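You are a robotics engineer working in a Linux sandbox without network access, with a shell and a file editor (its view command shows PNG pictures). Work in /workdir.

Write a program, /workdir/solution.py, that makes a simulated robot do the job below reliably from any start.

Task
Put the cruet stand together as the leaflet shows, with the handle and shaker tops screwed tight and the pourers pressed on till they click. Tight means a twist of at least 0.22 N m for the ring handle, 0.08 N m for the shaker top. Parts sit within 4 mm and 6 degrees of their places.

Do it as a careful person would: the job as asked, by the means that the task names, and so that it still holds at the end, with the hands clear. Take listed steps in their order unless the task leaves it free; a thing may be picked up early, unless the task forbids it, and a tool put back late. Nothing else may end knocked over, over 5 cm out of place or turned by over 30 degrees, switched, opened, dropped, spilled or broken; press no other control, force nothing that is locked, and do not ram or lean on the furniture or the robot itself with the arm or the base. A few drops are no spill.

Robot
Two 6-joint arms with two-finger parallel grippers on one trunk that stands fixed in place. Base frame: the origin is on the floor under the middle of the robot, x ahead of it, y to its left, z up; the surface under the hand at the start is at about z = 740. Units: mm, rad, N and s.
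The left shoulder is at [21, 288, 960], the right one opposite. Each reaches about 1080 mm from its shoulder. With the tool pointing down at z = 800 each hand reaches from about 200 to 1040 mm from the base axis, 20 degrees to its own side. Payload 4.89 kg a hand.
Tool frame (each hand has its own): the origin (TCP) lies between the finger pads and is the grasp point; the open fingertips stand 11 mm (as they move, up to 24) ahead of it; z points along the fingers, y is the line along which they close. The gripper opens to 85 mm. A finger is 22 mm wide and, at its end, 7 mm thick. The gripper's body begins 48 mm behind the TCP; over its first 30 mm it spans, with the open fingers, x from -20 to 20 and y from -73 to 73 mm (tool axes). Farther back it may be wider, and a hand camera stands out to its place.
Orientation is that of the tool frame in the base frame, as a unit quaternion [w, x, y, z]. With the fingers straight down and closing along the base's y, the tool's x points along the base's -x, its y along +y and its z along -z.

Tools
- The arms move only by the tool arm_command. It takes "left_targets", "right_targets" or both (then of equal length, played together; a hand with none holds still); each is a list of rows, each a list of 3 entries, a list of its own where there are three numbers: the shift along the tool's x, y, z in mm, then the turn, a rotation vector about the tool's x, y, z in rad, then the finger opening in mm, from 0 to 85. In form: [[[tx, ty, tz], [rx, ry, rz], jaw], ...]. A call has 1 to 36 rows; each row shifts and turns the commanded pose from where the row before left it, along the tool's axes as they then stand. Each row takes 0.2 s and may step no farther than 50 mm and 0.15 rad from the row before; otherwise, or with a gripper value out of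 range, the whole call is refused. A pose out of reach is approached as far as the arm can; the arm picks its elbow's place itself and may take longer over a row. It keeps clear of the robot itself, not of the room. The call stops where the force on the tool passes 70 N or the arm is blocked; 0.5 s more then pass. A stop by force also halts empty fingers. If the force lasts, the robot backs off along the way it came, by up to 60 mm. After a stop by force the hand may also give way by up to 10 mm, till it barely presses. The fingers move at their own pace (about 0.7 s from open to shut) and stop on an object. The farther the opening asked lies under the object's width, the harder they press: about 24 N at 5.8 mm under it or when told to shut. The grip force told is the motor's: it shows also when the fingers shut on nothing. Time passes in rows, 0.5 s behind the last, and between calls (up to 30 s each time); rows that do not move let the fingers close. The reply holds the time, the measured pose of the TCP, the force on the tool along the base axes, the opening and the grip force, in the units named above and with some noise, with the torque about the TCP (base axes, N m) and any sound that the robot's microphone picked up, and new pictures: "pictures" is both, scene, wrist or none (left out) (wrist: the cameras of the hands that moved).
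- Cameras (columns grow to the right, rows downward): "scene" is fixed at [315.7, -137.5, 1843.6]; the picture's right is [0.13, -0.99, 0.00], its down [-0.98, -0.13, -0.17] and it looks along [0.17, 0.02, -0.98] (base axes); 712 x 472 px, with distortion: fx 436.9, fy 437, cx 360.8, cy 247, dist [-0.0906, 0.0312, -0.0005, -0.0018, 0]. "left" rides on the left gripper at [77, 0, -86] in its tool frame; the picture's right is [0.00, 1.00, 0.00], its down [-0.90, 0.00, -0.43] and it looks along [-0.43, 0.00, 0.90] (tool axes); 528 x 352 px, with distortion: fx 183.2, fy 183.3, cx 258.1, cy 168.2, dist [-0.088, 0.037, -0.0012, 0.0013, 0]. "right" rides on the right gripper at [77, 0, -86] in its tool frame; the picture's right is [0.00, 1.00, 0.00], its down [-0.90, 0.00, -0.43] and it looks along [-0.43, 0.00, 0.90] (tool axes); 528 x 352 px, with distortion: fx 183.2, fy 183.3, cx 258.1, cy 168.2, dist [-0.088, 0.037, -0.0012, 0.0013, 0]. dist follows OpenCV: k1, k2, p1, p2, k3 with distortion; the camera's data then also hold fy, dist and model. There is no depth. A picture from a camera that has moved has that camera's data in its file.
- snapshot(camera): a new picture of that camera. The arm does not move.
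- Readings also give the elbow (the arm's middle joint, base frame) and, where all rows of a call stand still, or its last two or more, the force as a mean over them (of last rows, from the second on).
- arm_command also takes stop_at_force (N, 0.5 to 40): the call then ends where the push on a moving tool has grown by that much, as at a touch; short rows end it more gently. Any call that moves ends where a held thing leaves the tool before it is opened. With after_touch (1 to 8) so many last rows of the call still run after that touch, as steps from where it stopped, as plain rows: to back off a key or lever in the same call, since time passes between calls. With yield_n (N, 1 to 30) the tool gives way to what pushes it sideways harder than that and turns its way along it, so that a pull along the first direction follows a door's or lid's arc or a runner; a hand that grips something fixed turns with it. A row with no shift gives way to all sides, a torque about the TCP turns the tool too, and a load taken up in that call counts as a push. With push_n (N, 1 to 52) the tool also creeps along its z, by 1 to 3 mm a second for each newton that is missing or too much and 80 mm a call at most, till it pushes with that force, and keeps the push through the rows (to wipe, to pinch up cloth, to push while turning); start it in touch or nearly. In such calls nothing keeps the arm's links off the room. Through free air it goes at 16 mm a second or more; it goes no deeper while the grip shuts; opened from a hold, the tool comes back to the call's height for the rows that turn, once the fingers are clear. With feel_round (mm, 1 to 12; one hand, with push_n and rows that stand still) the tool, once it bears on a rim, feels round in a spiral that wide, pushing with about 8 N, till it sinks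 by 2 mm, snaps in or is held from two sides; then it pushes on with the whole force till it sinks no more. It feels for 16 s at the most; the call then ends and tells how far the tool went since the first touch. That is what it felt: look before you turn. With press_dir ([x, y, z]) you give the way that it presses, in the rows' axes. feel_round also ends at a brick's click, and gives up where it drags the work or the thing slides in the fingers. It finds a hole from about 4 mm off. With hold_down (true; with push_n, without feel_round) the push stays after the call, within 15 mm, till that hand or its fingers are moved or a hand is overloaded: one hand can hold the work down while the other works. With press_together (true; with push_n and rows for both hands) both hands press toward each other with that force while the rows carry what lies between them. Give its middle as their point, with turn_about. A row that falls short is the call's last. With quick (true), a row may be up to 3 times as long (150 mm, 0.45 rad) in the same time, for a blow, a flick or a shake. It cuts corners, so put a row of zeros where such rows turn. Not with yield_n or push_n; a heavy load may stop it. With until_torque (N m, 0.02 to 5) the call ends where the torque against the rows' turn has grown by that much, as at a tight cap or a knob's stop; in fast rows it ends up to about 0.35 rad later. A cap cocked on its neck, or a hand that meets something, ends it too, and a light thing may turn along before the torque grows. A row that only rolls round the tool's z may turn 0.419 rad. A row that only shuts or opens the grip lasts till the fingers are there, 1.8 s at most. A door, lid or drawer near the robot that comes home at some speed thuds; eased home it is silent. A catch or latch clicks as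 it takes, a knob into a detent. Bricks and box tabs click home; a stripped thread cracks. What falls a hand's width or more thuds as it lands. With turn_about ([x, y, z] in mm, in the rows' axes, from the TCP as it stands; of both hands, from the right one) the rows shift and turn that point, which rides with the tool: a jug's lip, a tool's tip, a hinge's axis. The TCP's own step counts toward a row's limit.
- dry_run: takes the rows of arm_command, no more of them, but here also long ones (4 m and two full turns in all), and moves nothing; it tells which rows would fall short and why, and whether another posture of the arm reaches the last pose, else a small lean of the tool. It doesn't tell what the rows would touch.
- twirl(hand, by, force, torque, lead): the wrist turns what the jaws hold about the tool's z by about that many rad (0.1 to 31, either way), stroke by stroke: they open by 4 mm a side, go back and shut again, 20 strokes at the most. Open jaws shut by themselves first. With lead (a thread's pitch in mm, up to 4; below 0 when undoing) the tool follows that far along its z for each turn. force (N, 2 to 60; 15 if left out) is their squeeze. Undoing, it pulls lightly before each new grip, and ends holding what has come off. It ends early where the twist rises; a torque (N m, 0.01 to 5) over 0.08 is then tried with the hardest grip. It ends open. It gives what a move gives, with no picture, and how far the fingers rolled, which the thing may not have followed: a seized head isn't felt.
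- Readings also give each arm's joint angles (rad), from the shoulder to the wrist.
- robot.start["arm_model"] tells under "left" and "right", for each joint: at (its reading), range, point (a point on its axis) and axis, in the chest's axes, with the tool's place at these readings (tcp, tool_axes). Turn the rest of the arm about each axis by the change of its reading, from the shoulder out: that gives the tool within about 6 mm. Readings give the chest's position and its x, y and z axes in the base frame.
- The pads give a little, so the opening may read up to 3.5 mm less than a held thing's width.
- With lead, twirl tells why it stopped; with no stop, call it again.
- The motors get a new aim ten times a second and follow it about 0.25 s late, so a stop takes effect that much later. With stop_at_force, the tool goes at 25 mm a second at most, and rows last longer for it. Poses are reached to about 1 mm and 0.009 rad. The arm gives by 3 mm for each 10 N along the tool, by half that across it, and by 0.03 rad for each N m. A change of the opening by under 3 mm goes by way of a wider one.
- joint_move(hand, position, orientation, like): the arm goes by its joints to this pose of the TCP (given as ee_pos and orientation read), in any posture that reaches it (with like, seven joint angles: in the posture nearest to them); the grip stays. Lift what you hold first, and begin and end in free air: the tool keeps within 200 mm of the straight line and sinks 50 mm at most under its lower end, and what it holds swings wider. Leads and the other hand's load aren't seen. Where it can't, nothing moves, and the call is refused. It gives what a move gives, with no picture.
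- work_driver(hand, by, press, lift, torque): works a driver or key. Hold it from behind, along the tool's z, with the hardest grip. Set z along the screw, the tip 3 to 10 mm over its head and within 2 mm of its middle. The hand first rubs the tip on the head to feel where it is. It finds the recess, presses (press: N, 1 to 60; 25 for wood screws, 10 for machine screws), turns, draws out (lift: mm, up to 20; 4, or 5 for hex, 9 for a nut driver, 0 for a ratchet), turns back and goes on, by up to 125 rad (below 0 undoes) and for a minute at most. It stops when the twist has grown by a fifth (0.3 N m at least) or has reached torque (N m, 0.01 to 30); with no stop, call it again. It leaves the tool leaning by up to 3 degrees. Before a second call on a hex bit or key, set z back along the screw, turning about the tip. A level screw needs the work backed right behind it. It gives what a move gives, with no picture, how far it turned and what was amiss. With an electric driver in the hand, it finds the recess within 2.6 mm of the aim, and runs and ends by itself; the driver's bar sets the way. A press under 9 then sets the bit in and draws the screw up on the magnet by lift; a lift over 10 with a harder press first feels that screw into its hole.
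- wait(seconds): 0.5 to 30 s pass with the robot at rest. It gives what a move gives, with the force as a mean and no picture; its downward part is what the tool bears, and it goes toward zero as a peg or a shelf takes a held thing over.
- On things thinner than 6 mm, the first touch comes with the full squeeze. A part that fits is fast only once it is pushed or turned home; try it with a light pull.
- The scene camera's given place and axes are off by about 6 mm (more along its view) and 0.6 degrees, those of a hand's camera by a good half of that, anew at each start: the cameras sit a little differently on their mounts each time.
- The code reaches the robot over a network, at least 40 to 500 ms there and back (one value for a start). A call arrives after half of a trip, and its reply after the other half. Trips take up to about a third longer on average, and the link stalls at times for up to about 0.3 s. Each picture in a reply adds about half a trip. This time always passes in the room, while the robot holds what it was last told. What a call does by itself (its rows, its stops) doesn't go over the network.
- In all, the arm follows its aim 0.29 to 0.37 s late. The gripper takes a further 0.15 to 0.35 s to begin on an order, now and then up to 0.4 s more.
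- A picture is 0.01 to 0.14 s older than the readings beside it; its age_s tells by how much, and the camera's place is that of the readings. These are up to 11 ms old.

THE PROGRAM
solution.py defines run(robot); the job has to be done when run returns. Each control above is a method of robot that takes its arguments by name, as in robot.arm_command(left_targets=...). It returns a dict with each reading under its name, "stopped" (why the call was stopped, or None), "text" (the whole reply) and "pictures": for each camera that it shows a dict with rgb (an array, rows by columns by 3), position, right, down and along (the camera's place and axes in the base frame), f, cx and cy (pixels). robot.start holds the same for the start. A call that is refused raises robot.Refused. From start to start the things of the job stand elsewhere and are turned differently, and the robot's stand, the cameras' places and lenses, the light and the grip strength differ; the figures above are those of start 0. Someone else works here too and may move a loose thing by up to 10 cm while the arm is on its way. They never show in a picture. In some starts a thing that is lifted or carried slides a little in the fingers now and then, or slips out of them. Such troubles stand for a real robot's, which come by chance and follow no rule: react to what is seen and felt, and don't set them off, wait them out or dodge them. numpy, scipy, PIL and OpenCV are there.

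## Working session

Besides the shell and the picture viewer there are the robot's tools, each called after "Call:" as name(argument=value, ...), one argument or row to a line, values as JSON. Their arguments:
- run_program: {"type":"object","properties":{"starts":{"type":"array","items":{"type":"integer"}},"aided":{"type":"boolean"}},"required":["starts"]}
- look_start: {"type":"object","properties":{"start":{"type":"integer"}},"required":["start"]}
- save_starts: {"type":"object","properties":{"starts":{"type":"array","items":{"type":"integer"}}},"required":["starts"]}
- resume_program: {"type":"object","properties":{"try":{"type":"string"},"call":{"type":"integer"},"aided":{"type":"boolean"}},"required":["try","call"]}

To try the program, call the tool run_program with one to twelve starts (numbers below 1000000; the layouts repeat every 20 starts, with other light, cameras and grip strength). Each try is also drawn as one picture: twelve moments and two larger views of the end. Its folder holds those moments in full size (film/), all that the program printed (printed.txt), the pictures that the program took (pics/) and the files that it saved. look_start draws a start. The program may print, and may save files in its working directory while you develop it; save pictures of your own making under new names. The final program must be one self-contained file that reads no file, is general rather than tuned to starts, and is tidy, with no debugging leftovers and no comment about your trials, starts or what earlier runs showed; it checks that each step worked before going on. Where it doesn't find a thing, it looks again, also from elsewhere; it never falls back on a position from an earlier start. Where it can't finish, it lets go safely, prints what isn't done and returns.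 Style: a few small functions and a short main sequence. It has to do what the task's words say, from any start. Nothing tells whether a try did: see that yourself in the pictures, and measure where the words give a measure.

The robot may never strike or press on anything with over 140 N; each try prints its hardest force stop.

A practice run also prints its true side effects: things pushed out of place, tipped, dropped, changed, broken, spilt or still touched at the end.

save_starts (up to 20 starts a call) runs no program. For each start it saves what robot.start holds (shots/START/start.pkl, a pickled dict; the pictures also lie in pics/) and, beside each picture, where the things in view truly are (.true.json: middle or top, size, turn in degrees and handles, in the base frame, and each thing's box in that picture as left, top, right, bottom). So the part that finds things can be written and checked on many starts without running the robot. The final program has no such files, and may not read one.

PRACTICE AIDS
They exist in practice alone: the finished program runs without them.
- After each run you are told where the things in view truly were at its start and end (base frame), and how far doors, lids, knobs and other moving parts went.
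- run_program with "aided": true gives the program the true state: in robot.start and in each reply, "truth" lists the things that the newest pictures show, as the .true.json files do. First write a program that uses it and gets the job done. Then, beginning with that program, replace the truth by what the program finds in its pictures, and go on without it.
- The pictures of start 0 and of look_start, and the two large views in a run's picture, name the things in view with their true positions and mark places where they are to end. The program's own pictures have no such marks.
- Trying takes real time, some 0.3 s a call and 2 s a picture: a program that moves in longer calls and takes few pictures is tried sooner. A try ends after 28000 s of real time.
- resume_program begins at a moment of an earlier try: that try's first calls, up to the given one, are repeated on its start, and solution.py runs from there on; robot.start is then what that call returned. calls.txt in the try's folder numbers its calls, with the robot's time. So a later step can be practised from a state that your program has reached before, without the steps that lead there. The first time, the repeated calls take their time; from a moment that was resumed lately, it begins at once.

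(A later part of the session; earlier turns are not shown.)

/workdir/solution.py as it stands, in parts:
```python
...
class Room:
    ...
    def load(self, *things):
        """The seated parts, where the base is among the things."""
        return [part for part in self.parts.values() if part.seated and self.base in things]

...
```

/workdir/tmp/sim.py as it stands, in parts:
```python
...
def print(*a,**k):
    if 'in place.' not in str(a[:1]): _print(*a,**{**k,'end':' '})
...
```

Call:
run_program(
  starts=[412,413,414,415,416,417,418,419,420,421,423,430],
)

```text
start 412: the program ran to its end; ended at 1591 s after 645 calls; force stops 0; side effects: none; picture: runs/035_start412/film.png
truly, at the start (base frame, mm): marble cruet base middle [636.0, 50.0, 816.0], turned -90.0 degrees; ring gallery middle [651.0, 478.0, 752.0], turned 145.0 degrees; wooden stem middle [781.0, 253.0, 791.0], turned -90.0 degrees; cork coaster middle [651.0, 291.0, 753.0], turned 83.0 degrees; green oil cruet middle [802.0, 86.0, 791.0], turned -9.0 degrees; cork coaster middle [555.0, 290.0, 753.0], turned 87.0 degrees; red vinegar cruet middle [642.0, -94.0, 800.0], turned 90.0 degrees; white salt shaker middle [780.0, -27.0, 775.0], turned -36.0 degrees; black pepper shaker middle [561.0, -133.0, 784.0], turned 176.0 degrees; yellow mustard pot middle [893.0, -221.0, 767.0], turned -145.0 degrees; blue pot liner middle [460.0, -89.0, 772.0], turned 31.0 degrees; yellow pot lid middle [464.0, -10.0, 754.0], turned -177.0 degrees; ring handle middle [483.0, 53.0, 768.0], turned -20.0 degrees; green pourer middle [693.0, -199.0, 769.0], turned 82.0 degrees; red pourer middle [741.0, -214.0, 769.0], turned -62.0 degrees; shaker top middle [406.0, -293.0,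 747.0], turned -126.0 degrees
truly, at the end (base frame, mm): marble cruet base middle [635.0, 50.0, 816.0], turned -91.0 degrees; ring gallery middle [633.0, 49.0, 793.0], turned -91.0 degrees; wooden stem middle [659.0, 50.0, 840.0], turned -88.0 degrees; cork coaster middle [660.0, 102.0, 764.0], turned 38.0 degrees; green oil cruet middle [661.0, 101.0, 820.0], turned -25.0 degrees; cork coaster middle [660.0, -3.0, 764.0], turned 26.0 degrees; red vinegar cruet middle [659.0, -3.0, 820.0], turned 95.0 degrees; white salt shaker middle [609.0, 115.0, 795.0], turned 36.0 degrees; black pepper shaker middle [609.0, -16.0, 795.0], turned -117.0 degrees; yellow mustard pot middle [606.0, 50.0, 787.0], turned -131.0 degrees; blue pot liner middle [605.0, 50.0, 797.0], turned 46.0 degrees; yellow pot lid middle [604.0, 49.0, 835.0], turned -178.0 degrees; ring handle middle [660.0, 50.0, 911.0], turned 90.0 degrees; green pourer middle [661.0, 101.0, 881.0], turned 172.0 degrees; red pourer middle [659.0, -3.0, 881.0], turned 27.0 degrees; shaker top middle [609.0, -16.0, 830.0], turned -121.0 degrees
The left coaster is in place.
The right coaster is in place.
The gallery is in place.
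The stem is in place.
The ring handle is in place.
The pot is in place.
The liner is in place.
The lid is in place.
The salt shaker is in place.
The pepper shaker is in place.
The salt top is in place.
The pepper top is in place.
The green cruet is in place.
Trouble: the right hand was stopped: stopped in row 7 (right hand): the held thing left the tool; the commanded pose is now the measured one.
The red cruet is in place.
The green pourer is in place.
The red pourer is in place.

start 413: the program ran to its end; ended at 1627 s after 617 calls; force stops 0; side effects: none; picture: runs/035_start413/film.png
truly, at the start (base frame, mm): marble cruet base middle [732.0, 121.0, 816.0], turned -9.0 degrees; ring gallery middle [682.0, 513.0, 754.0], turned 30.0 degrees; wooden stem middle [787.0, 349.0, 791.0], turned -74.0 degrees; cork coaster middle [687.0, 347.0, 753.0], turned 158.0 degrees; green oil cruet middle [670.0, -352.0, 791.0], turned 57.0 degrees; cork coaster middle [507.0, 142.0, 744.0], turned -16.0 degrees; red vinegar cruet middle [678.0, -10.0, 791.0], turned -149.0 degrees; white salt shaker middle [532.0, -294.0, 775.0], turned 116.0 degrees; black pepper shaker middle [873.0, -280.0, 775.0], turned -172.0 degrees; yellow mustard pot middle [804.0, -39.0, 776.0], turned 14.0 degrees; blue pot liner middle [462.0, -65.0, 772.0], turned 39.0 degrees; yellow pot lid middle [938.0, -162.0, 754.0], turned -133.0 degrees; ring handle middle [579.0, 67.0, 768.0], turned -13.0 degrees; green pourer middle [521.0, 3.0, 760.0], turned 36.0 degrees; red pourer middle [720.0, -86.0, 769.0], turned -15.0 degrees; shaker top middle [512.0, -226.0, 747.0], turned -15.0 degrees
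truly, at the end (base frame, mm): marble cruet base middle [732.0, 121.0, 816.0], turned -8.0 degrees; ring gallery middle [731.0, 119.0, 793.0], turned -8.0 degrees; wooden stem middle [735.0, 145.0, 840.0], turned -66.0 degrees; cork coaster middle [684.0, 153.0, 764.0], turned -180.0 degrees; green oil cruet middle [683.0, 153.0, 820.0], turned 94.0 degrees; cork coaster middle [788.0, 138.0, 764.0], turned -40.0 degrees; red vinegar cruet middle [787.0, 138.0, 820.0], turned 68.0 degrees; white salt shaker middle [663.0, 104.0, 795.0], turned 121.0 degrees; black pepper shaker middle [793.0, 87.0, 795.0], turned -37.0 degrees; yellow mustard pot middle [728.0, 91.0, 787.0], turned 81.0 degrees; blue pot liner middle [728.0, 91.0, 797.0], turned 136.0 degrees; yellow pot lid middle [727.0, 92.0, 835.0], turned -128.0 degrees; ring handle middle [735.0, 145.0, 911.0], turned -7.0 degrees; green pourer middle [683.0, 153.0, 881.0], turned 57.0 degrees; red pourer middle [787.0, 138.0, 881.0], turned 7.0 degrees; shaker top middle [663.0, 104.0, 830.0], turned -91.0 degrees
The left coaster is in place.
The right coaster is in place.
The gallery is in place.
The stem is in place.
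The ring handle has slid in the fingers.
The ring handle is in place.
The pot is in place.
The liner is in place.
The lid is in place.
The salt shaker is in place.
The pepper shaker is in place.
The salt top is in place.
The pepper top is in place.
The green cruet is in place.
The red cruet is in place.
The green pourer is in place.
The red pourer is in place.

start 414: the program ran to its end; ended at 1758 s after 654 calls; force stops 0; side effects: cruet oil pourer is still touched; pressed on kitchen table with the arm or base; picture: runs/035_start414/film.png
truly, at the start (base frame, mm): marble cruet base middle [647.0, 191.0, 816.0], turned -92.0 degrees; ring gallery middle [588.0, 521.0, 754.0], turned 148.0 degrees; wooden stem middle [737.0, 377.0, 791.0], turned -88.0 degrees; cork coaster middle [481.0, 276.0, 744.0], turned -39.0 degrees; green oil cruet middle [450.0, -31.0, 791.0], turned 72.0 degrees; cork coaster middle [788.0, 468.0, 750.0], turned 131.0 degrees; red vinegar cruet middle [713.0, -236.0, 791.0], turned 139.0 degrees; white salt shaker middle [620.0, -114.0, 784.0], turned -23.0 degrees; black pepper shaker middle [762.0, 231.0, 775.0], turned 120.0 degrees; yellow mustard pot middle [781.0, -82.0, 776.0], turned 23.0 degrees; blue pot liner middle [926.0, -86.0, 772.0], turned 101.0 degrees; yellow pot lid middle [438.0, 64.0, 754.0], turned -174.0 degrees; ring handle middle [757.0, 320.0, 768.0], turned 39.0 degrees; green pourer middle [703.0, -194.0, 750.0], turned -149.0 degrees; red pourer middle [548.0, 151.0, 760.0], turned -163.0 degrees; shaker top middle [754.0, 123.0, 747.0], turned -2.0 degrees
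truly, at the end (base frame, mm): marble cruet base middle [647.0, 191.0, 816.0], turned -92.0 degrees; ring gallery middle [645.0, 191.0, 793.0], turned -92.0 degrees; wooden stem middle [671.0, 190.0, 840.0], turned -106.0 degrees; cork coaster middle [674.0, 242.0, 764.0], turned -86.0 degrees; green oil cruet middle [674.0, 241.0, 820.0], turned 145.0 degrees; cork coaster middle [670.0, 138.0, 764.0], turned 158.0 degrees; red vinegar cruet middle [669.0, 139.0, 820.0], turned 167.0 degrees; white salt shaker middle [622.0, 259.0, 795.0], turned 66.0 degrees; black pepper shaker middle [619.0, 125.0, 795.0], turned 74.0 degrees; yellow mustard pot middle [616.0, 191.0, 787.0], turned 9.0 degrees; blue pot liner middle [616.0, 190.0, 797.0], turned 114.0 degrees; yellow pot lid middle [617.0, 191.0, 835.0], turned 64.0 degrees; ring handle middle [672.0, 190.0, 911.0], turned -92.0 degrees; green pourer middle [414.0, -480.0, 1072.0], turned 54.0 degrees; red pourer middle [548.0, 151.0, 760.0], turned -163.0 degrees; shaker top middle [622.0, 259.0, 830.0], turned -165.0 degrees
The left coaster is in place.
Standing the right coaster on a free spot.
The right coaster is in place.
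The gallery is in place.
The stem is in place.
The ring handle is in place.
Trouble: the left hand was stopped: stopped in row 7 (left hand): the held thing left the tool; the commanded pose is now the measured one.
Standing the pot on a free spot.
The pot is in place.
The liner is in place.
The lid is in place.
The salt shaker is in place.
The pepper shaker is in place.
The salt top is in place.
The pepper top is in place.
The green cruet is in place.
The red cruet is in place.
Standing the green pourer on a free spot.
Trouble: the right hand was stopped: stopped in row 12 (right hand): the arm was blocked (forearm on something outside); the commanded pose is now the measured one.
Trouble: the right hand was stopped: stopped in row 12 (right hand): the arm was blocked (forearm on something outside); the commanded pose is now the measured one.
Trouble: the right hand was stopped: stopped in row 10 (right hand): the arm was blocked (forearm on something outside); the commanded pose is now the measured one.
Trouble: the right hand was stopped: stopped in row 11 (right hand): the arm was blocked (forearm on something outside); the commanded pose is now the measured one.
Trouble: the right hand was stopped: stopped in row 11 (right hand): the arm was blocked (forearm on something outside); the commanded pose is now the measured one.
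Trouble: the right hand was stopped: stopped in row 11 (right hand): the arm was blocked (forearm on something outside); the commanded pose is now the measured one.
Trouble: the right hand was stopped: stopped in row 11 (right hand): the arm was blocked (forearm on something outside); the commanded pose is now the measured one.
Giving up: the right hand was stopped: stopped in row 11 (right hand): the arm was blocked (forearm on something outside); the commanded pose is now the measured one. Not done: green pourer, red pourer

start 415: the program ran to its end; ended at 1653 s after 662 calls; force stops 0; side effects: none; picture: runs/035_start415/film.png
truly, at the start (base frame, mm): marble cruet base middle [447.0, 101.0, 816.0], turned -99.0 degrees; ring gallery middle [553.0, 425.0, 754.0], turned 36.0 degrees; wooden stem middle [706.0, 286.0, 791.0], turned -85.0 degrees; cork coaster middle [616.0, 250.0, 753.0], turned -156.0 degrees; green oil cruet middle [664.0, -207.0, 800.0], turned 73.0 degrees; cork coaster middle [447.0, 272.0, 750.0], turned 94.0 degrees; red vinegar cruet middle [400.0, -111.0, 791.0], turned -162.0 degrees; white salt shaker middle [832.0, -227.0, 775.0], turned 86.0 degrees; black pepper shaker middle [609.0, 131.0, 775.0], turned 75.0 degrees; yellow mustard pot middle [730.0, 49.0, 767.0], turned 46.0 degrees; blue pot liner middle [663.0, 37.0, 772.0], turned 80.0 degrees; yellow pot lid middle [600.0, 12.0, 754.0], turned 179.0 degrees; ring handle middle [684.0, 140.0, 768.0], turned 14.0 degrees; green pourer middle [653.0, -324.0, 760.0], turned -60.0 degrees; red pourer middle [572.0, 73.0, 760.0], turned 84.0 degrees; shaker top middle [733.0, -137.0, 756.0], turned 79.0 degrees
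truly, at the end (base frame, mm): marble cruet base middle [448.0, 101.0, 816.0], turned -99.0 degrees; ring gallery middle [445.0, 101.0, 793.0], turned -99.0 degrees; wooden stem middle [472.0, 96.0, 840.0], turned -106.0 degrees; cork coaster middle [480.0, 149.0, 764.0], turned 150.0 degrees; green oil cruet middle [480.0, 148.0, 820.0], turned -71.0 degrees; cork coaster middle [464.0, 45.0, 764.0], turned 145.0 degrees; red vinegar cruet middle [463.0, 45.0, 820.0], turned 159.0 degrees; white salt shaker middle [431.0, 170.0, 795.0], turned -173.0 degrees; black pepper shaker middle [411.0, 40.0, 795.0], turned 7.0 degrees; yellow mustard pot middle [418.0, 105.0, 787.0], turned 51.0 degrees; blue pot liner middle [419.0, 105.0, 797.0], turned 101.0 degrees; yellow pot lid middle [418.0, 106.0, 835.0], turned 51.0 degrees; ring handle middle [472.0, 97.0, 911.0], turned -100.0 degrees; green pourer middle [480.0, 148.0, 881.0], turned 22.0 degrees; red pourer middle [463.0, 45.0, 881.0], turned 105.0 degrees; shaker top middle [431.0, 170.0, 830.0], turned -57.0 degrees
The left coaster is in place.
Standing the right coaster on a free spot.
The right coaster is in place.
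The gallery is in place.
The stem is in place.
The ring handle is in place.
The pot is in place.
The liner is in place.
The lid is in place.
The salt shaker is in place.
The pepper shaker is in place.
The salt top is in place.
The pepper top is in place.
The green cruet is in place.
The red cruet is in place.
The green pourer is in place.
The red pourer is in place.

start 416: the program ran to its end; ended at 1693 s after 603 calls; force stops 0; side effects: none; picture: runs/035_start416/film.png
truly, at the start (base frame, mm): marble cruet base middle [617.0, 146.0, 816.0], turned -91.0 degrees; ring gallery middle [558.0, 572.0, 752.0], turned -134.0 degrees; wooden stem middle [732.0, 399.0, 791.0], turned -75.0 degrees; cork coaster middle [484.0, 164.0, 744.0], turned 133.0 degrees; green oil cruet middle [680.0, -116.0, 800.0], turned -130.0 degrees; cork coaster middle [558.0, 365.0, 753.0], turned 149.0 degrees; red vinegar cruet middle [764.0, -2.0, 800.0], turned 29.0 degrees; white salt shaker middle [430.0, -44.0, 775.0], turned -175.0 degrees; black pepper shaker middle [486.0, -101.0, 775.0], turned -73.0 degrees; yellow mustard pot middle [732.0, 98.0, 767.0], turned 43.0 degrees; blue pot liner middle [762.0, 210.0, 772.0], turned -86.0 degrees; yellow pot lid middle [557.0, -106.0, 763.0], turned 81.0 degrees; ring handle middle [479.0, 253.0, 768.0], turned 119.0 degrees; green pourer middle [976.0, -103.0, 760.0], turned -100.0 degrees; red pourer middle [490.0, 65.0, 760.0], turned -171.0 degrees; shaker top middle [865.0, -286.0, 747.0], turned 105.0 degrees
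truly, at the end (base frame, mm): marble cruet base middle [617.0, 146.0, 816.0], turned -91.0 degrees; ring gallery middle [615.0, 146.0, 793.0], turned -90.0 degrees; wooden stem middle [641.0, 147.0, 840.0], turned -90.0 degrees; cork coaster middle [641.0, 93.0, 764.0], turned 118.0 degrees; green oil cruet middle [642.0, 199.0, 820.0], turned -100.0 degrees; cork coaster middle [641.0, 198.0, 764.0], turned 89.0 degrees; red vinegar cruet middle [642.0, 94.0, 820.0], turned 133.0 degrees; white salt shaker middle [591.0, 211.0, 795.0], turned 133.0 degrees; black pepper shaker middle [590.0, 81.0, 795.0], turned -73.0 degrees; yellow mustard pot middle [586.0, 146.0, 787.0], turned 12.0 degrees; blue pot liner middle [587.0, 147.0, 797.0], turned -71.0 degrees; yellow pot lid middle [586.0, 146.0, 835.0], turned 81.0 degrees; ring handle middle [641.0, 146.0, 911.0], turned 89.0 degrees; green pourer middle [642.0, 199.0, 881.0], turned -131.0 degrees; red pourer middle [642.0, 94.0, 881.0], turned 128.0 degrees; shaker top middle [591.0, 211.0, 830.0], turned -30.0 degrees
The left coaster is in place.
The right coaster is in place.
The gallery is in place.
The stem is in place.
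The ring handle is in place.
The pot is in place.
The liner is in place.
The lid is in place.
The salt shaker is in place.
The pepper shaker is in place.
The salt top is in place.
Standing the pepper top on a free spot.
The pepper top is in place.
The green cruet is in place.
The red cruet is in place.
The green pourer is in place.
The red pourer is in place.

start 417: the program ran to its end; ended at 1675 s after 612 calls; force stops 0; side effects: none; picture: runs/035_start417/film.png
truly, at the start (base frame, mm): marble cruet base middle [643.0, -2.0, 816.0], turned -101.0 degrees; ring gallery middle [775.0, 317.0, 754.0], turned 175.0 degrees; wooden stem middle [766.0, 170.0, 791.0], turned -90.0 degrees; cork coaster middle [697.0, 165.0, 753.0], turned -123.0 degrees; green oil cruet middle [756.0, -430.0, 791.0], turned 7.0 degrees; cork coaster middle [781.0, 56.0, 744.0], turned 25.0 degrees; red vinegar cruet middle [883.0, -242.0, 763.0], turned 111.0 degrees; white salt shaker middle [594.0, -470.0, 775.0], turned -81.0 degrees; black pepper shaker middle [508.0, -78.0, 775.0], turned -72.0 degrees; yellow mustard pot middle [890.0, -286.0, 767.0], turned 162.0 degrees; blue pot liner middle [789.0, -18.0, 772.0], turned 32.0 degrees; yellow pot lid middle [625.0, -244.0, 763.0], turned -20.0 degrees; ring handle middle [569.0, 261.0, 777.0], turned 92.0 degrees; green pourer middle [408.0, -68.0, 760.0], turned -153.0 degrees; red pourer middle [473.0, -382.0, 760.0], turned -38.0 degrees; shaker top middle [791.0, -78.0, 747.0], turned -77.0 degrees
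truly, at the end (base frame, mm): marble cruet base middle [643.0, -2.0, 816.0], turned -101.0 degrees; ring gallery middle [641.0, -2.0, 793.0], turned -102.0 degrees; wooden stem middle [667.0, -6.0, 840.0], turned -100.0 degrees; cork coaster middle [677.0, 45.0, 764.0], turned -178.0 degrees; green oil cruet middle [677.0, 45.0, 820.0], turned -94.0 degrees; cork coaster middle [657.0, -57.0, 764.0], turned -1.0 degrees; red vinegar cruet middle [658.0, -57.0, 820.0], turned 167.0 degrees; white salt shaker middle [630.0, 68.0, 795.0], turned 67.0 degrees; black pepper shaker middle [604.0, -62.0, 795.0], turned 6.0 degrees; yellow mustard pot middle [613.0, 4.0, 787.0], turned -103.0 degrees; blue pot liner middle [613.0, 5.0, 797.0], turned 36.0 degrees; yellow pot lid middle [614.0, 5.0, 835.0], turned 118.0 degrees; ring handle middle [668.0, -6.0, 911.0], turned 80.0 degrees; green pourer middle [677.0, 45.0, 881.0], turned 151.0 degrees; red pourer middle [658.0, -57.0, 881.0], turned 56.0 degrees; shaker top middle [630.0, 68.0, 830.0], turned 159.0 degrees
The left coaster is in place.
The right coaster is in place.
The gallery is in place.
The stem is in place.
The ring handle is in place.
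The pot is in place.
The liner is in place.
The lid is in place.
The salt shaker is in place.
The pepper shaker is in place.
The salt top is in place.
The pepper top is in place.
The green cruet is in place.
Laying the red cruet on a free spot.
Standing the red cruet on a free spot.
The red cruet is in place.
The green pourer is in place.
The red pourer is in place.

start 418: the program ran to its end; ended at 1786 s after 686 calls; force stops 0; side effects: none; picture: runs/035_start418/film.png
truly, at the start (base frame, mm): marble cruet base middle [754.0, 150.0, 816.0], turned -91.0 degrees; ring gallery middle [709.0, 589.0, 752.0], turned 148.0 degrees; wooden stem middle [865.0, 390.0, 791.0], turned -80.0 degrees; cork coaster middle [601.0, 87.0, 744.0], turned 78.0 degrees; green oil cruet middle [904.0, -171.0, 800.0], turned -176.0 degrees; cork coaster middle [880.0, 190.0, 744.0], turned 158.0 degrees; red vinegar cruet middle [866.0, -95.0, 800.0], turned -90.0 degrees; white salt shaker middle [862.0, 86.0, 775.0], turned 155.0 degrees; black pepper shaker middle [761.0, -63.0, 784.0], turned -170.0 degrees; yellow mustard pot middle [871.0, -259.0, 767.0], turned -143.0 degrees; blue pot liner middle [628.0, 199.0, 772.0], turned -121.0 degrees; yellow pot lid middle [797.0, -258.0, 754.0], turned 168.0 degrees; ring handle middle [589.0, 286.0, 748.0], turned -39.0 degrees; green pourer middle [460.0, 76.0, 760.0], turned 147.0 degrees; red pourer middle [568.0, -299.0, 760.0], turned 132.0 degrees; shaker top middle [764.0, -127.0, 756.0], turned -65.0 degrees
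truly, at the end (base frame, mm): marble cruet base middle [755.0, 150.0, 816.0], turned -92.0 degrees; ring gallery middle [753.0, 151.0, 793.0], turned -92.0 degrees; wooden stem middle [780.0, 150.0, 840.0], turned -97.0 degrees; cork coaster middle [777.0, 97.0, 764.0], turned 32.0 degrees; green oil cruet middle [782.0, 201.0, 820.0], turned -118.0 degrees; cork coaster middle [781.0, 201.0, 764.0], turned 142.0 degrees; red vinegar cruet middle [778.0, 97.0, 820.0], turned -77.0 degrees; white salt shaker middle [731.0, 217.0, 795.0], turned -138.0 degrees; black pepper shaker middle [727.0, 86.0, 795.0], turned 170.0 degrees; yellow mustard pot middle [724.0, 151.0, 787.0], turned -114.0 degrees; blue pot liner middle [723.0, 151.0, 797.0], turned -108.0 degrees; yellow pot lid middle [724.0, 151.0, 835.0], turned -179.0 degrees; ring handle middle [779.0, 149.0, 911.0], turned 89.0 degrees; green pourer middle [782.0, 201.0, 881.0], turned 71.0 degrees; red pourer middle [778.0, 97.0, 881.0], turned -140.0 degrees; shaker top middle [727.0, 86.0, 830.0], turned -139.0 degrees
The left coaster is in place.
The right coaster is in place.
The gallery is in place.
The stem is in place.
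The ring handle is in place.
The pot is in place.
The liner is in place.
The lid is in place.
The salt shaker is in place.
The pepper shaker is in place.
Standing the salt top on a free spot.
The salt top is not where it was seen; looking for it.
The salt top is in place.
The pepper top is in place.
Standing the green cruet on a free spot.
The green cruet is in place.
The red cruet is in place.
The green pourer is in place.
The red pourer is in place.

start 419: the program ran to its end; ended at 1530 s after 613 calls; force stops 0; side effects: none; picture: runs/035_start419/film.png
truly, at the start (base frame, mm): marble cruet base middle [649.0, 147.0, 816.0], turned -30.0 degrees; ring gallery middle [680.0, 529.0, 754.0], turned 133.0 degrees; wooden stem middle [732.0, 349.0, 791.0], turned -88.0 degrees; cork coaster middle [430.0, 241.0, 744.0], turned -47.0 degrees; green oil cruet middle [363.0, -102.0, 791.0], turned -174.0 degrees; cork coaster middle [551.0, 368.0, 753.0], turned -3.0 degrees; red vinegar cruet middle [525.0, -189.0, 800.0], turned 15.0 degrees; white salt shaker middle [628.0, -282.0, 775.0], turned 83.0 degrees; black pepper shaker middle [713.0, -282.0, 775.0], turned -55.0 degrees; yellow mustard pot middle [814.0, -231.0, 767.0], turned -135.0 degrees; blue pot liner middle [657.0, -49.0, 781.0], turned 16.0 degrees; yellow pot lid middle [483.0, -127.0, 763.0], turned 180.0 degrees; ring handle middle [348.0, 227.0, 768.0], turned 168.0 degrees; green pourer middle [847.0, -103.0, 760.0], turned 172.0 degrees; red pourer middle [417.0, 136.0, 760.0], turned 101.0 degrees; shaker top middle [437.0, -229.0, 747.0], turned -76.0 degrees
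truly, at the end (base frame, mm): marble cruet base middle [649.0, 147.0, 816.0], turned -29.0 degrees; ring gallery middle [648.0, 146.0, 793.0], turned -30.0 degrees; wooden stem middle [660.0, 168.0, 840.0], turned -104.0 degrees; cork coaster middle [707.0, 143.0, 764.0], turned -17.0 degrees; green oil cruet middle [617.0, 195.0, 820.0], turned -24.0 degrees; cork coaster middle [616.0, 195.0, 764.0], turned -3.0 degrees; red vinegar cruet middle [706.0, 144.0, 820.0], turned -135.0 degrees; white salt shaker middle [579.0, 157.0, 795.0], turned 44.0 degrees; black pepper shaker middle [693.0, 93.0, 795.0], turned 31.0 degrees; yellow mustard pot middle [634.0, 121.0, 787.0], turned -120.0 degrees; blue pot liner middle [634.0, 121.0, 797.0], turned 47.0 degrees; yellow pot lid middle [634.0, 120.0, 835.0], turned -90.0 degrees; ring handle middle [661.0, 169.0, 911.0], turned 148.0 degrees; green pourer middle [617.0, 195.0, 881.0], turned 127.0 degrees; red pourer middle [706.0, 144.0, 881.0], turned 87.0 degrees; shaker top middle [579.0, 157.0, 830.0], turned -159.0 degrees
The left coaster is in place.
The right coaster is in place.
The gallery is in place.
The stem is in place.
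The ring handle is in place.
The pot is in place.
The liner is in place.
The lid is in place.
The salt shaker is in place.
The pepper shaker is in place.
The salt top is in place.
The pepper top is in place.
The green cruet is in place.
The red cruet is in place.
The green pourer is in place.
The red pourer is in place.

start 420: the program ran to its end; ended at 1573 s after 646 calls; force stops 0; side effects: none; picture: runs/035_start420/film.png
truly, at the start (base frame, mm): marble cruet base middle [609.0, -6.0, 816.0], turned -90.0 degrees; ring gallery middle [603.0, 288.0, 754.0], turned 177.0 degrees; wooden stem middle [771.0, 168.0, 791.0], turned -90.0 degrees; cork coaster middle [483.0, 10.0, 744.0], turned 8.0 degrees; green oil cruet middle [891.0, -266.0, 791.0], turned -26.0 degrees; cork coaster middle [492.0, 157.0, 744.0], turned 7.0 degrees; red vinegar cruet middle [577.0, -169.0, 800.0], turned -162.0 degrees; white salt shaker middle [848.0, -380.0, 775.0], turned -67.0 degrees; black pepper shaker middle [748.0, -89.0, 757.0], turned -179.0 degrees; yellow mustard pot middle [430.0, -390.0, 767.0], turned -39.0 degrees; blue pot liner middle [473.0, -143.0, 772.0], turned -89.0 degrees; yellow pot lid middle [679.0, -156.0, 763.0], turned -118.0 degrees; ring handle middle [780.0, -23.0, 768.0], turned 148.0 degrees; green pourer middle [710.0, -76.0, 760.0], turned -115.0 degrees; red pourer middle [566.0, -408.0, 760.0], turned 43.0 degrees; shaker top middle [531.0, -249.0, 756.0], turned -18.0 degrees
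truly, at the end (base frame, mm): marble cruet base middle [609.0, -6.0, 816.0], turned -90.0 degrees; ring gallery middle [607.0, -7.0, 793.0], turned -90.0 degrees; wooden stem middle [633.0, -6.0, 840.0], turned -105.0 degrees; cork coaster middle [633.0, -58.0, 764.0], turned -22.0 degrees; green oil cruet middle [635.0, 46.0, 820.0], turned -101.0 degrees; cork coaster middle [633.0, 46.0, 764.0], turned -37.0 degrees; red vinegar cruet middle [633.0, -58.0, 820.0], turned 108.0 degrees; white salt shaker middle [584.0, 59.0, 795.0], turned 36.0 degrees; black pepper shaker middle [583.0, -72.0, 795.0], turned 32.0 degrees; yellow mustard pot middle [579.0, -6.0, 787.0], turned 81.0 degrees; blue pot liner middle [578.0, -7.0, 797.0], turned -74.0 degrees; yellow pot lid middle [579.0, -7.0, 835.0], turned -119.0 degrees; ring handle middle [634.0, -6.0, 911.0], turned 89.0 degrees; green pourer middle [635.0, 46.0, 881.0], turned -55.0 degrees; red pourer middle [633.0, -58.0, 881.0], turned -167.0 degrees; shaker top middle [584.0, 59.0, 830.0], turned -158.0 degrees
The left coaster is in place.
The right coaster is in place.
The gallery has slid in the fingers.
The gallery is in place.
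The stem is in place.
The ring handle is in place.
The pot is in place.
The liner is in place.
The lid is in place.
The salt shaker is in place.
Standing the pepper shaker on a free spot.
The pepper shaker is in place.
The salt top is in place.
The pepper top has slid in the fingers.
The pepper top is in place.
The green cruet is in place.
The red cruet is in place.
The green pourer is in place.
The red pourer is in place.

start 421: the program ran to its end; ended at 1622 s after 629 calls; force stops 0; side effects: none; picture: runs/035_start421/film.png
truly, at the start (base frame, mm): marble cruet base middle [657.0, 113.0, 816.0], turned 167.0 degrees; ring gallery middle [576.0, 485.0, 754.0], turned 84.0 degrees; wooden stem middle [733.0, 298.0, 791.0], turned -87.0 degrees; cork coaster middle [560.0, 278.0, 753.0], turned -85.0 degrees; green oil cruet middle [393.0, -184.0, 791.0], turned 108.0 degrees; cork coaster middle [342.0, 170.0, 744.0], turned 105.0 degrees; red vinegar cruet middle [626.0, -24.0, 800.0], turned -116.0 degrees; white salt shaker middle [669.0, -108.0, 784.0], turned 44.0 degrees; black pepper shaker middle [367.0, -55.0, 775.0], turned 124.0 degrees; yellow mustard pot middle [585.0, -133.0, 776.0], turned -71.0 degrees; blue pot liner middle [447.0, 132.0, 772.0], turned 101.0 degrees; yellow pot lid middle [704.0, -271.0, 759.0], turned 39.0 degrees; ring handle middle [504.0, 190.0, 768.0], turned 167.0 degrees; green pourer middle [862.0, -184.0, 760.0], turned 16.0 degrees; red pourer middle [722.0, -118.0, 769.0], turned -161.0 degrees; shaker top middle [451.0, 63.0, 747.0], turned 64.0 degrees
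truly, at the end (base frame, mm): marble cruet base middle [657.0, 113.0, 816.0], turned 168.0 degrees; ring gallery middle [657.0, 114.0, 793.0], turned 167.0 degrees; wooden stem middle [651.0, 89.0, 840.0], turned -99.0 degrees; cork coaster middle [702.0, 78.0, 764.0], turned -82.0 degrees; green oil cruet middle [702.0, 76.0, 820.0], turned 65.0 degrees; cork coaster middle [601.0, 100.0, 764.0], turned 62.0 degrees; red vinegar cruet middle [599.0, 100.0, 820.0], turned -144.0 degrees; white salt shaker middle [726.0, 124.0, 795.0], turned 151.0 degrees; black pepper shaker middle [597.0, 153.0, 795.0], turned -132.0 degrees; yellow mustard pot middle [663.0, 141.0, 787.0], turned -98.0 degrees; yellow pot lid middle [663.0, 141.0, 835.0], turned 176.0 degrees; ring handle middle [651.0, 89.0, 911.0], turned 168.0 degrees; green pourer middle [702.0, 76.0, 881.0], turned -42.0 degrees; red pourer middle [599.0, 100.0, 881.0], turned 171.0 degrees; shaker top middle [726.0, 124.0, 830.0], turned -69.0 degrees; shaker top middle [597.0, 153.0, 830.0], turned 0.0 degrees
The left coaster is in place.
The right coaster is in place.
The gallery is in place.
The stem is in place.
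The ring handle is in place.
The pot is in place.
The liner is in place.
Standing the lid on a free spot.
The lid is in place.
The salt shaker is in place.
The pepper shaker is in place.
The salt top is in place.
The pepper top is in place.
The green cruet is in place.
The red cruet is in place.
The green pourer is in place.
The red pourer is in place.

start 423: the program ran to its end; ended at 1774 s after 645 calls; force stops 0; side effects: none; picture: runs/035_start423/film.png
truly, at the start (base frame, mm): marble cruet base middle [426.0, 184.0, 816.0], turned 165.0 degrees; ring gallery middle [562.0, 600.0, 752.0], turned -52.0 degrees; wooden stem middle [694.0, 390.0, 791.0], turned -88.0 degrees; cork coaster middle [577.0, 347.0, 752.0], turned -109.0 degrees; green oil cruet middle [687.0, 211.0, 791.0], turned -66.0 degrees; cork coaster middle [440.0, 388.0, 750.0], turned 82.0 degrees; red vinegar cruet middle [642.0, -162.0, 800.0], turned -90.0 degrees; white salt shaker middle [546.0, -162.0, 784.0], turned 101.0 degrees; black pepper shaker middle [589.0, -248.0, 775.0], turned -90.0 degrees; yellow mustard pot middle [739.0, -38.0, 776.0], turned -97.0 degrees; blue pot liner middle [672.0, 291.0, 772.0], turned -151.0 degrees; yellow pot lid middle [663.0, -65.0, 763.0], turned 58.0 degrees; ring handle middle [740.0, 285.0, 768.0], turned 155.0 degrees; green pourer middle [888.0, -41.0, 760.0], turned 11.0 degrees; red pourer middle [672.0, 85.0, 760.0], turned -116.0 degrees; shaker top middle [403.0, -58.0, 747.0], turned -137.0 degrees
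truly, at the end (base frame, mm): marble cruet base middle [426.0, 183.0, 816.0], turned 165.0 degrees; ring gallery middle [427.0, 185.0, 793.0], turned 165.0 degrees; wooden stem middle [420.0, 159.0, 840.0], turned -119.0 degrees; cork coaster middle [470.0, 146.0, 764.0], turned -60.0 degrees; green oil cruet middle [470.0, 146.0, 820.0], turned -142.0 degrees; cork coaster middle [370.0, 174.0, 764.0], turned -69.0 degrees; red vinegar cruet middle [369.0, 173.0, 820.0], turned 120.0 degrees; white salt shaker middle [497.0, 192.0, 795.0], turned -141.0 degrees; black pepper shaker middle [371.0, 226.0, 795.0], turned -103.0 degrees; yellow mustard pot middle [434.0, 211.0, 787.0], turned -127.0 degrees; yellow pot lid middle [433.0, 212.0, 835.0], turned 148.0 degrees; ring handle middle [420.0, 160.0, 911.0], turned 166.0 degrees; green pourer middle [470.0, 146.0, 881.0], turned 101.0 degrees; red pourer middle [369.0, 173.0, 881.0], turned -41.0 degrees; shaker top middle [497.0, 192.0, 830.0], turned 119.0 degrees; shaker top middle [371.0, 226.0, 830.0], turned 71.0 degrees
Standing the left coaster on a free spot.
The left coaster is in place.
Standing the right coaster on a free spot.
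The right coaster is in place.
The gallery is in place.
The stem is in place.
The ring handle is in place.
The pot is in place.
The liner is in place.
The lid is in place.
The salt shaker is in place.
The pepper shaker is in place.
The salt top is in place.
The pepper top is in place.
The green cruet is in place.
The red cruet is in place.
The green pourer is in place.
The red pourer is in place.

start 430: the program ran to its end; ended at 1687 s after 691 calls; force stops 0; side effects: none; picture: runs/035_start430/film.png
truly, at the start (base frame, mm): marble cruet base middle [736.0, 150.0, 816.0], turned -90.0 degrees; ring gallery middle [784.0, 448.0, 754.0], turned -21.0 degrees; wooden stem middle [865.0, 340.0, 791.0], turned -87.0 degrees; cork coaster middle [853.0, 282.0, 749.0], turned 61.0 degrees; green oil cruet middle [555.0, -46.0, 791.0], turned -97.0 degrees; cork coaster middle [610.0, 393.0, 751.0], turned 115.0 degrees; red vinegar cruet middle [885.0, -11.0, 800.0], turned -166.0 degrees; white salt shaker middle [541.0, -176.0, 775.0], turned -65.0 degrees; black pepper shaker middle [755.0, -72.0, 784.0], turned -178.0 degrees; yellow mustard pot middle [929.0, -126.0, 771.0], turned 177.0 degrees; blue pot liner middle [642.0, -311.0, 772.0], turned -146.0 degrees; yellow pot lid middle [864.0, 77.0, 754.0], turned 36.0 degrees; ring handle middle [851.0, 170.0, 768.0], turned 118.0 degrees; green pourer middle [572.0, 181.0, 760.0], turned -150.0 degrees; red pourer middle [635.0, 212.0, 760.0], turned 179.0 degrees; shaker top middle [626.0, -247.0, 747.0], turned 77.0 degrees
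truly, at the end (base frame, mm): marble cruet base middle [736.0, 150.0, 816.0], turned -90.0 degrees; ring gallery middle [734.0, 150.0, 793.0], turned -90.0 degrees; wooden stem middle [761.0, 150.0, 840.0], turned -102.0 degrees; cork coaster middle [761.0, 98.0, 764.0], turned 92.0 degrees; green oil cruet middle [760.0, 202.0, 820.0], turned -37.0 degrees; cork coaster middle [760.0, 202.0, 764.0], turned 71.0 degrees; red vinegar cruet middle [761.0, 97.0, 820.0], turned -61.0 degrees; white salt shaker middle [711.0, 216.0, 795.0], turned 64.0 degrees; black pepper shaker middle [710.0, 84.0, 795.0], turned 129.0 degrees; yellow mustard pot middle [706.0, 149.0, 787.0], turned -122.0 degrees; blue pot liner middle [707.0, 150.0, 797.0], turned -101.0 degrees; yellow pot lid middle [706.0, 150.0, 835.0], turned 81.0 degrees; ring handle middle [761.0, 150.0, 911.0], turned 88.0 degrees; green pourer middle [760.0, 202.0, 881.0], turned 135.0 degrees; red pourer middle [761.0, 97.0, 881.0], turned 135.0 degrees; shaker top middle [711.0, 216.0, 830.0], turned 29.0 degrees
Standing the left coaster on a free spot.
The left coaster is in place.
Standing the right coaster on a free spot.
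The right coaster is in place.
The gallery is in place.
The stem is in place.
Trouble: the left hand was stopped: stopped in row 7 (left hand): the held thing left the tool; the commanded pose is now the measured one.
The ring handle is in place.
Standing the pot on a free spot.
The pot is in place.
The liner is in place.
The lid is in place.
The salt shaker is in place.
The pepper shaker is in place.
The salt top has slid in the fingers.
The salt top is in place.
Standing the pepper top on a free spot.
The pepper top is in place.
The green cruet is in place.
The red cruet is in place.
The green pourer is in place.
The red pourer is in place.
```

```bash
cd /workdir; cmp solution.py tmp/solution_035.py && echo same; sed -n '575,654p' runs/035_start414/calls.txt | awk '{printf "%s:%.1f ",$1,$2-p; p=$2}'; echo; ls runs/035_start414/pics | grep png | tail -24 | tr '\n' ' '; python3 - <<'EOF'
import pickle,glob
s=pickle.load(open(sorted(glob.glob('/workdir/shots/*/start.pkl'))[0],'rb'))
for j in s['arm_model']['right']['joints'] if 'joints' in s['arm_model']['right'] else [s['arm_model']['right']]: print(j)
print(s['arm_model']['right'].keys(), s['right_joint angles'])
EOF
```

```text
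same
575:1592.0 576:1.0 577:6.4 578:1.1 579:7.4 580:1.1 581:5.9 582:1.1 583:2.0 584:4.7 585:1.0 586:1.3 587:1.0 588:2.9 589:1.9 590:1.6 591:8.2 592:1.1 593:1.0 594:2.3 595:1.1 596:1.3 597:3.8 598:1.1 599:1.8 600:2.9 601:1.1 602:2.2 603:1.0 604:1.3 605:3.2 606:1.2 607:1.8 608:2.9 609:1.0 610:2.3 611:1.0 612:1.4 613:2.6 614:1.0 615:1.9 616:2.9 617:1.0 618:2.4 619:1.0 620:1.3 621:2.9 622:1.0 623:1.9 624:2.9 625:1.0 626:2.3 627:1.1 628:1.3 629:2.8 630:1.1 631:1.9 632:2.8 633:1.1 634:2.2 635:1.1 636:1.3 637:2.8 638:1.1 639:1.9 640:2.9 641:1.0 642:2.2 643:1.1 644:1.3 645:2.9 646:1.2 647:1.8 648:2.9 649:1.0 650:2.3 651:1.1 652:1.3 653:2.9 654:6.3 
627_right.png 629_right.png 635_right.png 637_right.png 639_right.png 641_right.png 644_right.png 647_right.png 655_right.png 657_right.png 663_right.png 665_right.png 671_right.png 673_right.png 679_right.png 681_right.png 688_right.png 690_right.png 696_right.png 698_right.png 704_right.png 706_right.png 712_right.png 714_right.png {'at': [-0.14504, -0.08011, 0.0, 1.96629, 1.88618, 1.5708, -0.14504], 'range': [[-2.96706, 2.96706], [-1.65806, 1.95477], [0.0, 0.0], [0.03491, 2.86234], [-1.15192, 4.76475], [-2.96706, 2.96706], [-3.05433, 3.05433]], 'point': [[60.0, -420.0, 0.0], [79.9, -283.5, 0.0], [79.9, -283.5, 0.0], [27.3, -408.2, 423.6], [396.1, -462.0, 302.0], [414.4, -336.3, 302.0], [513.4, -350.8, 202.0]], 'axis': [[0.0, 0.0, 1.0], [0.1445, 0.9895, 0.0], [0.0, 0.0, 0.0], [0.1445, 0.9895, 0.0], [-0.1445, -0.9895, 0.0], [-0.9895, 0.1445, 0.0], [0.0, 0.0, -1.0]], 'slides': [False, False, False, False, False, False, False], 'tcp': [513.4, -350.8, 60.0], 'tool_axes': [[-1.0, 0.0, 0.0], [0.0, 1.0, 0.0], [0.0, 0.0, -1.0]]}
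dict_keys(['at', 'range', 'point', 'axis', 'slides', 'tcp', 'tool_axes']) [-0.145, -0.08, 0.0, 1.967, 1.887, 1.571, -0.145]
```

View /workdir/runs/035_start414/film.png

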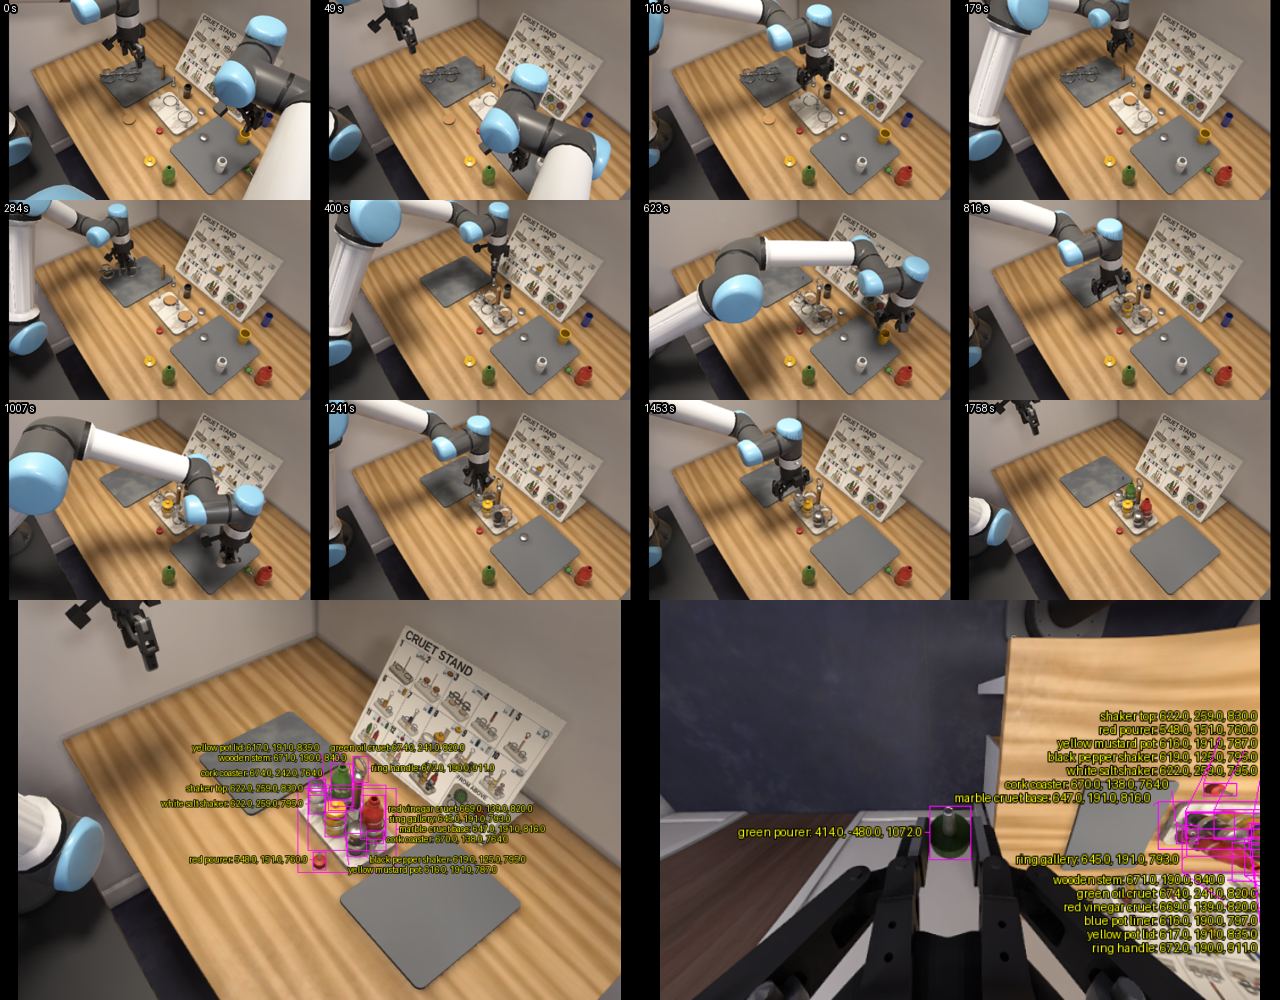

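```bash
cd /workdir; ls; ls runs | tail -20; wc -l src/*.py; cat src/*.py | diff - solution.py && echo same
```

```text
__pycache__
dev
mk.sh
pics
runs
shots
solution.py
src
start0
tmp
034_start12
034_start13
034_start14
034_start15
034_start16
034_start17
034_start18
034_start19
035_start412
035_start413
035_start414
035_start415
035_start416
035_start417
035_start418
035_start419
035_start420
035_start421
035_start423
035_start430
   93 src/10_head.py
  242 src/20_shapes.py
   57 src/25_arm.py
  163 src/30_views.py
  111 src/40_calib.py
  147 src/45_find.py
  192 src/50_plan.py
  117 src/60_hand.py
  345 src/70_room.py
  428 src/80_job.py
 1895 total
same
```

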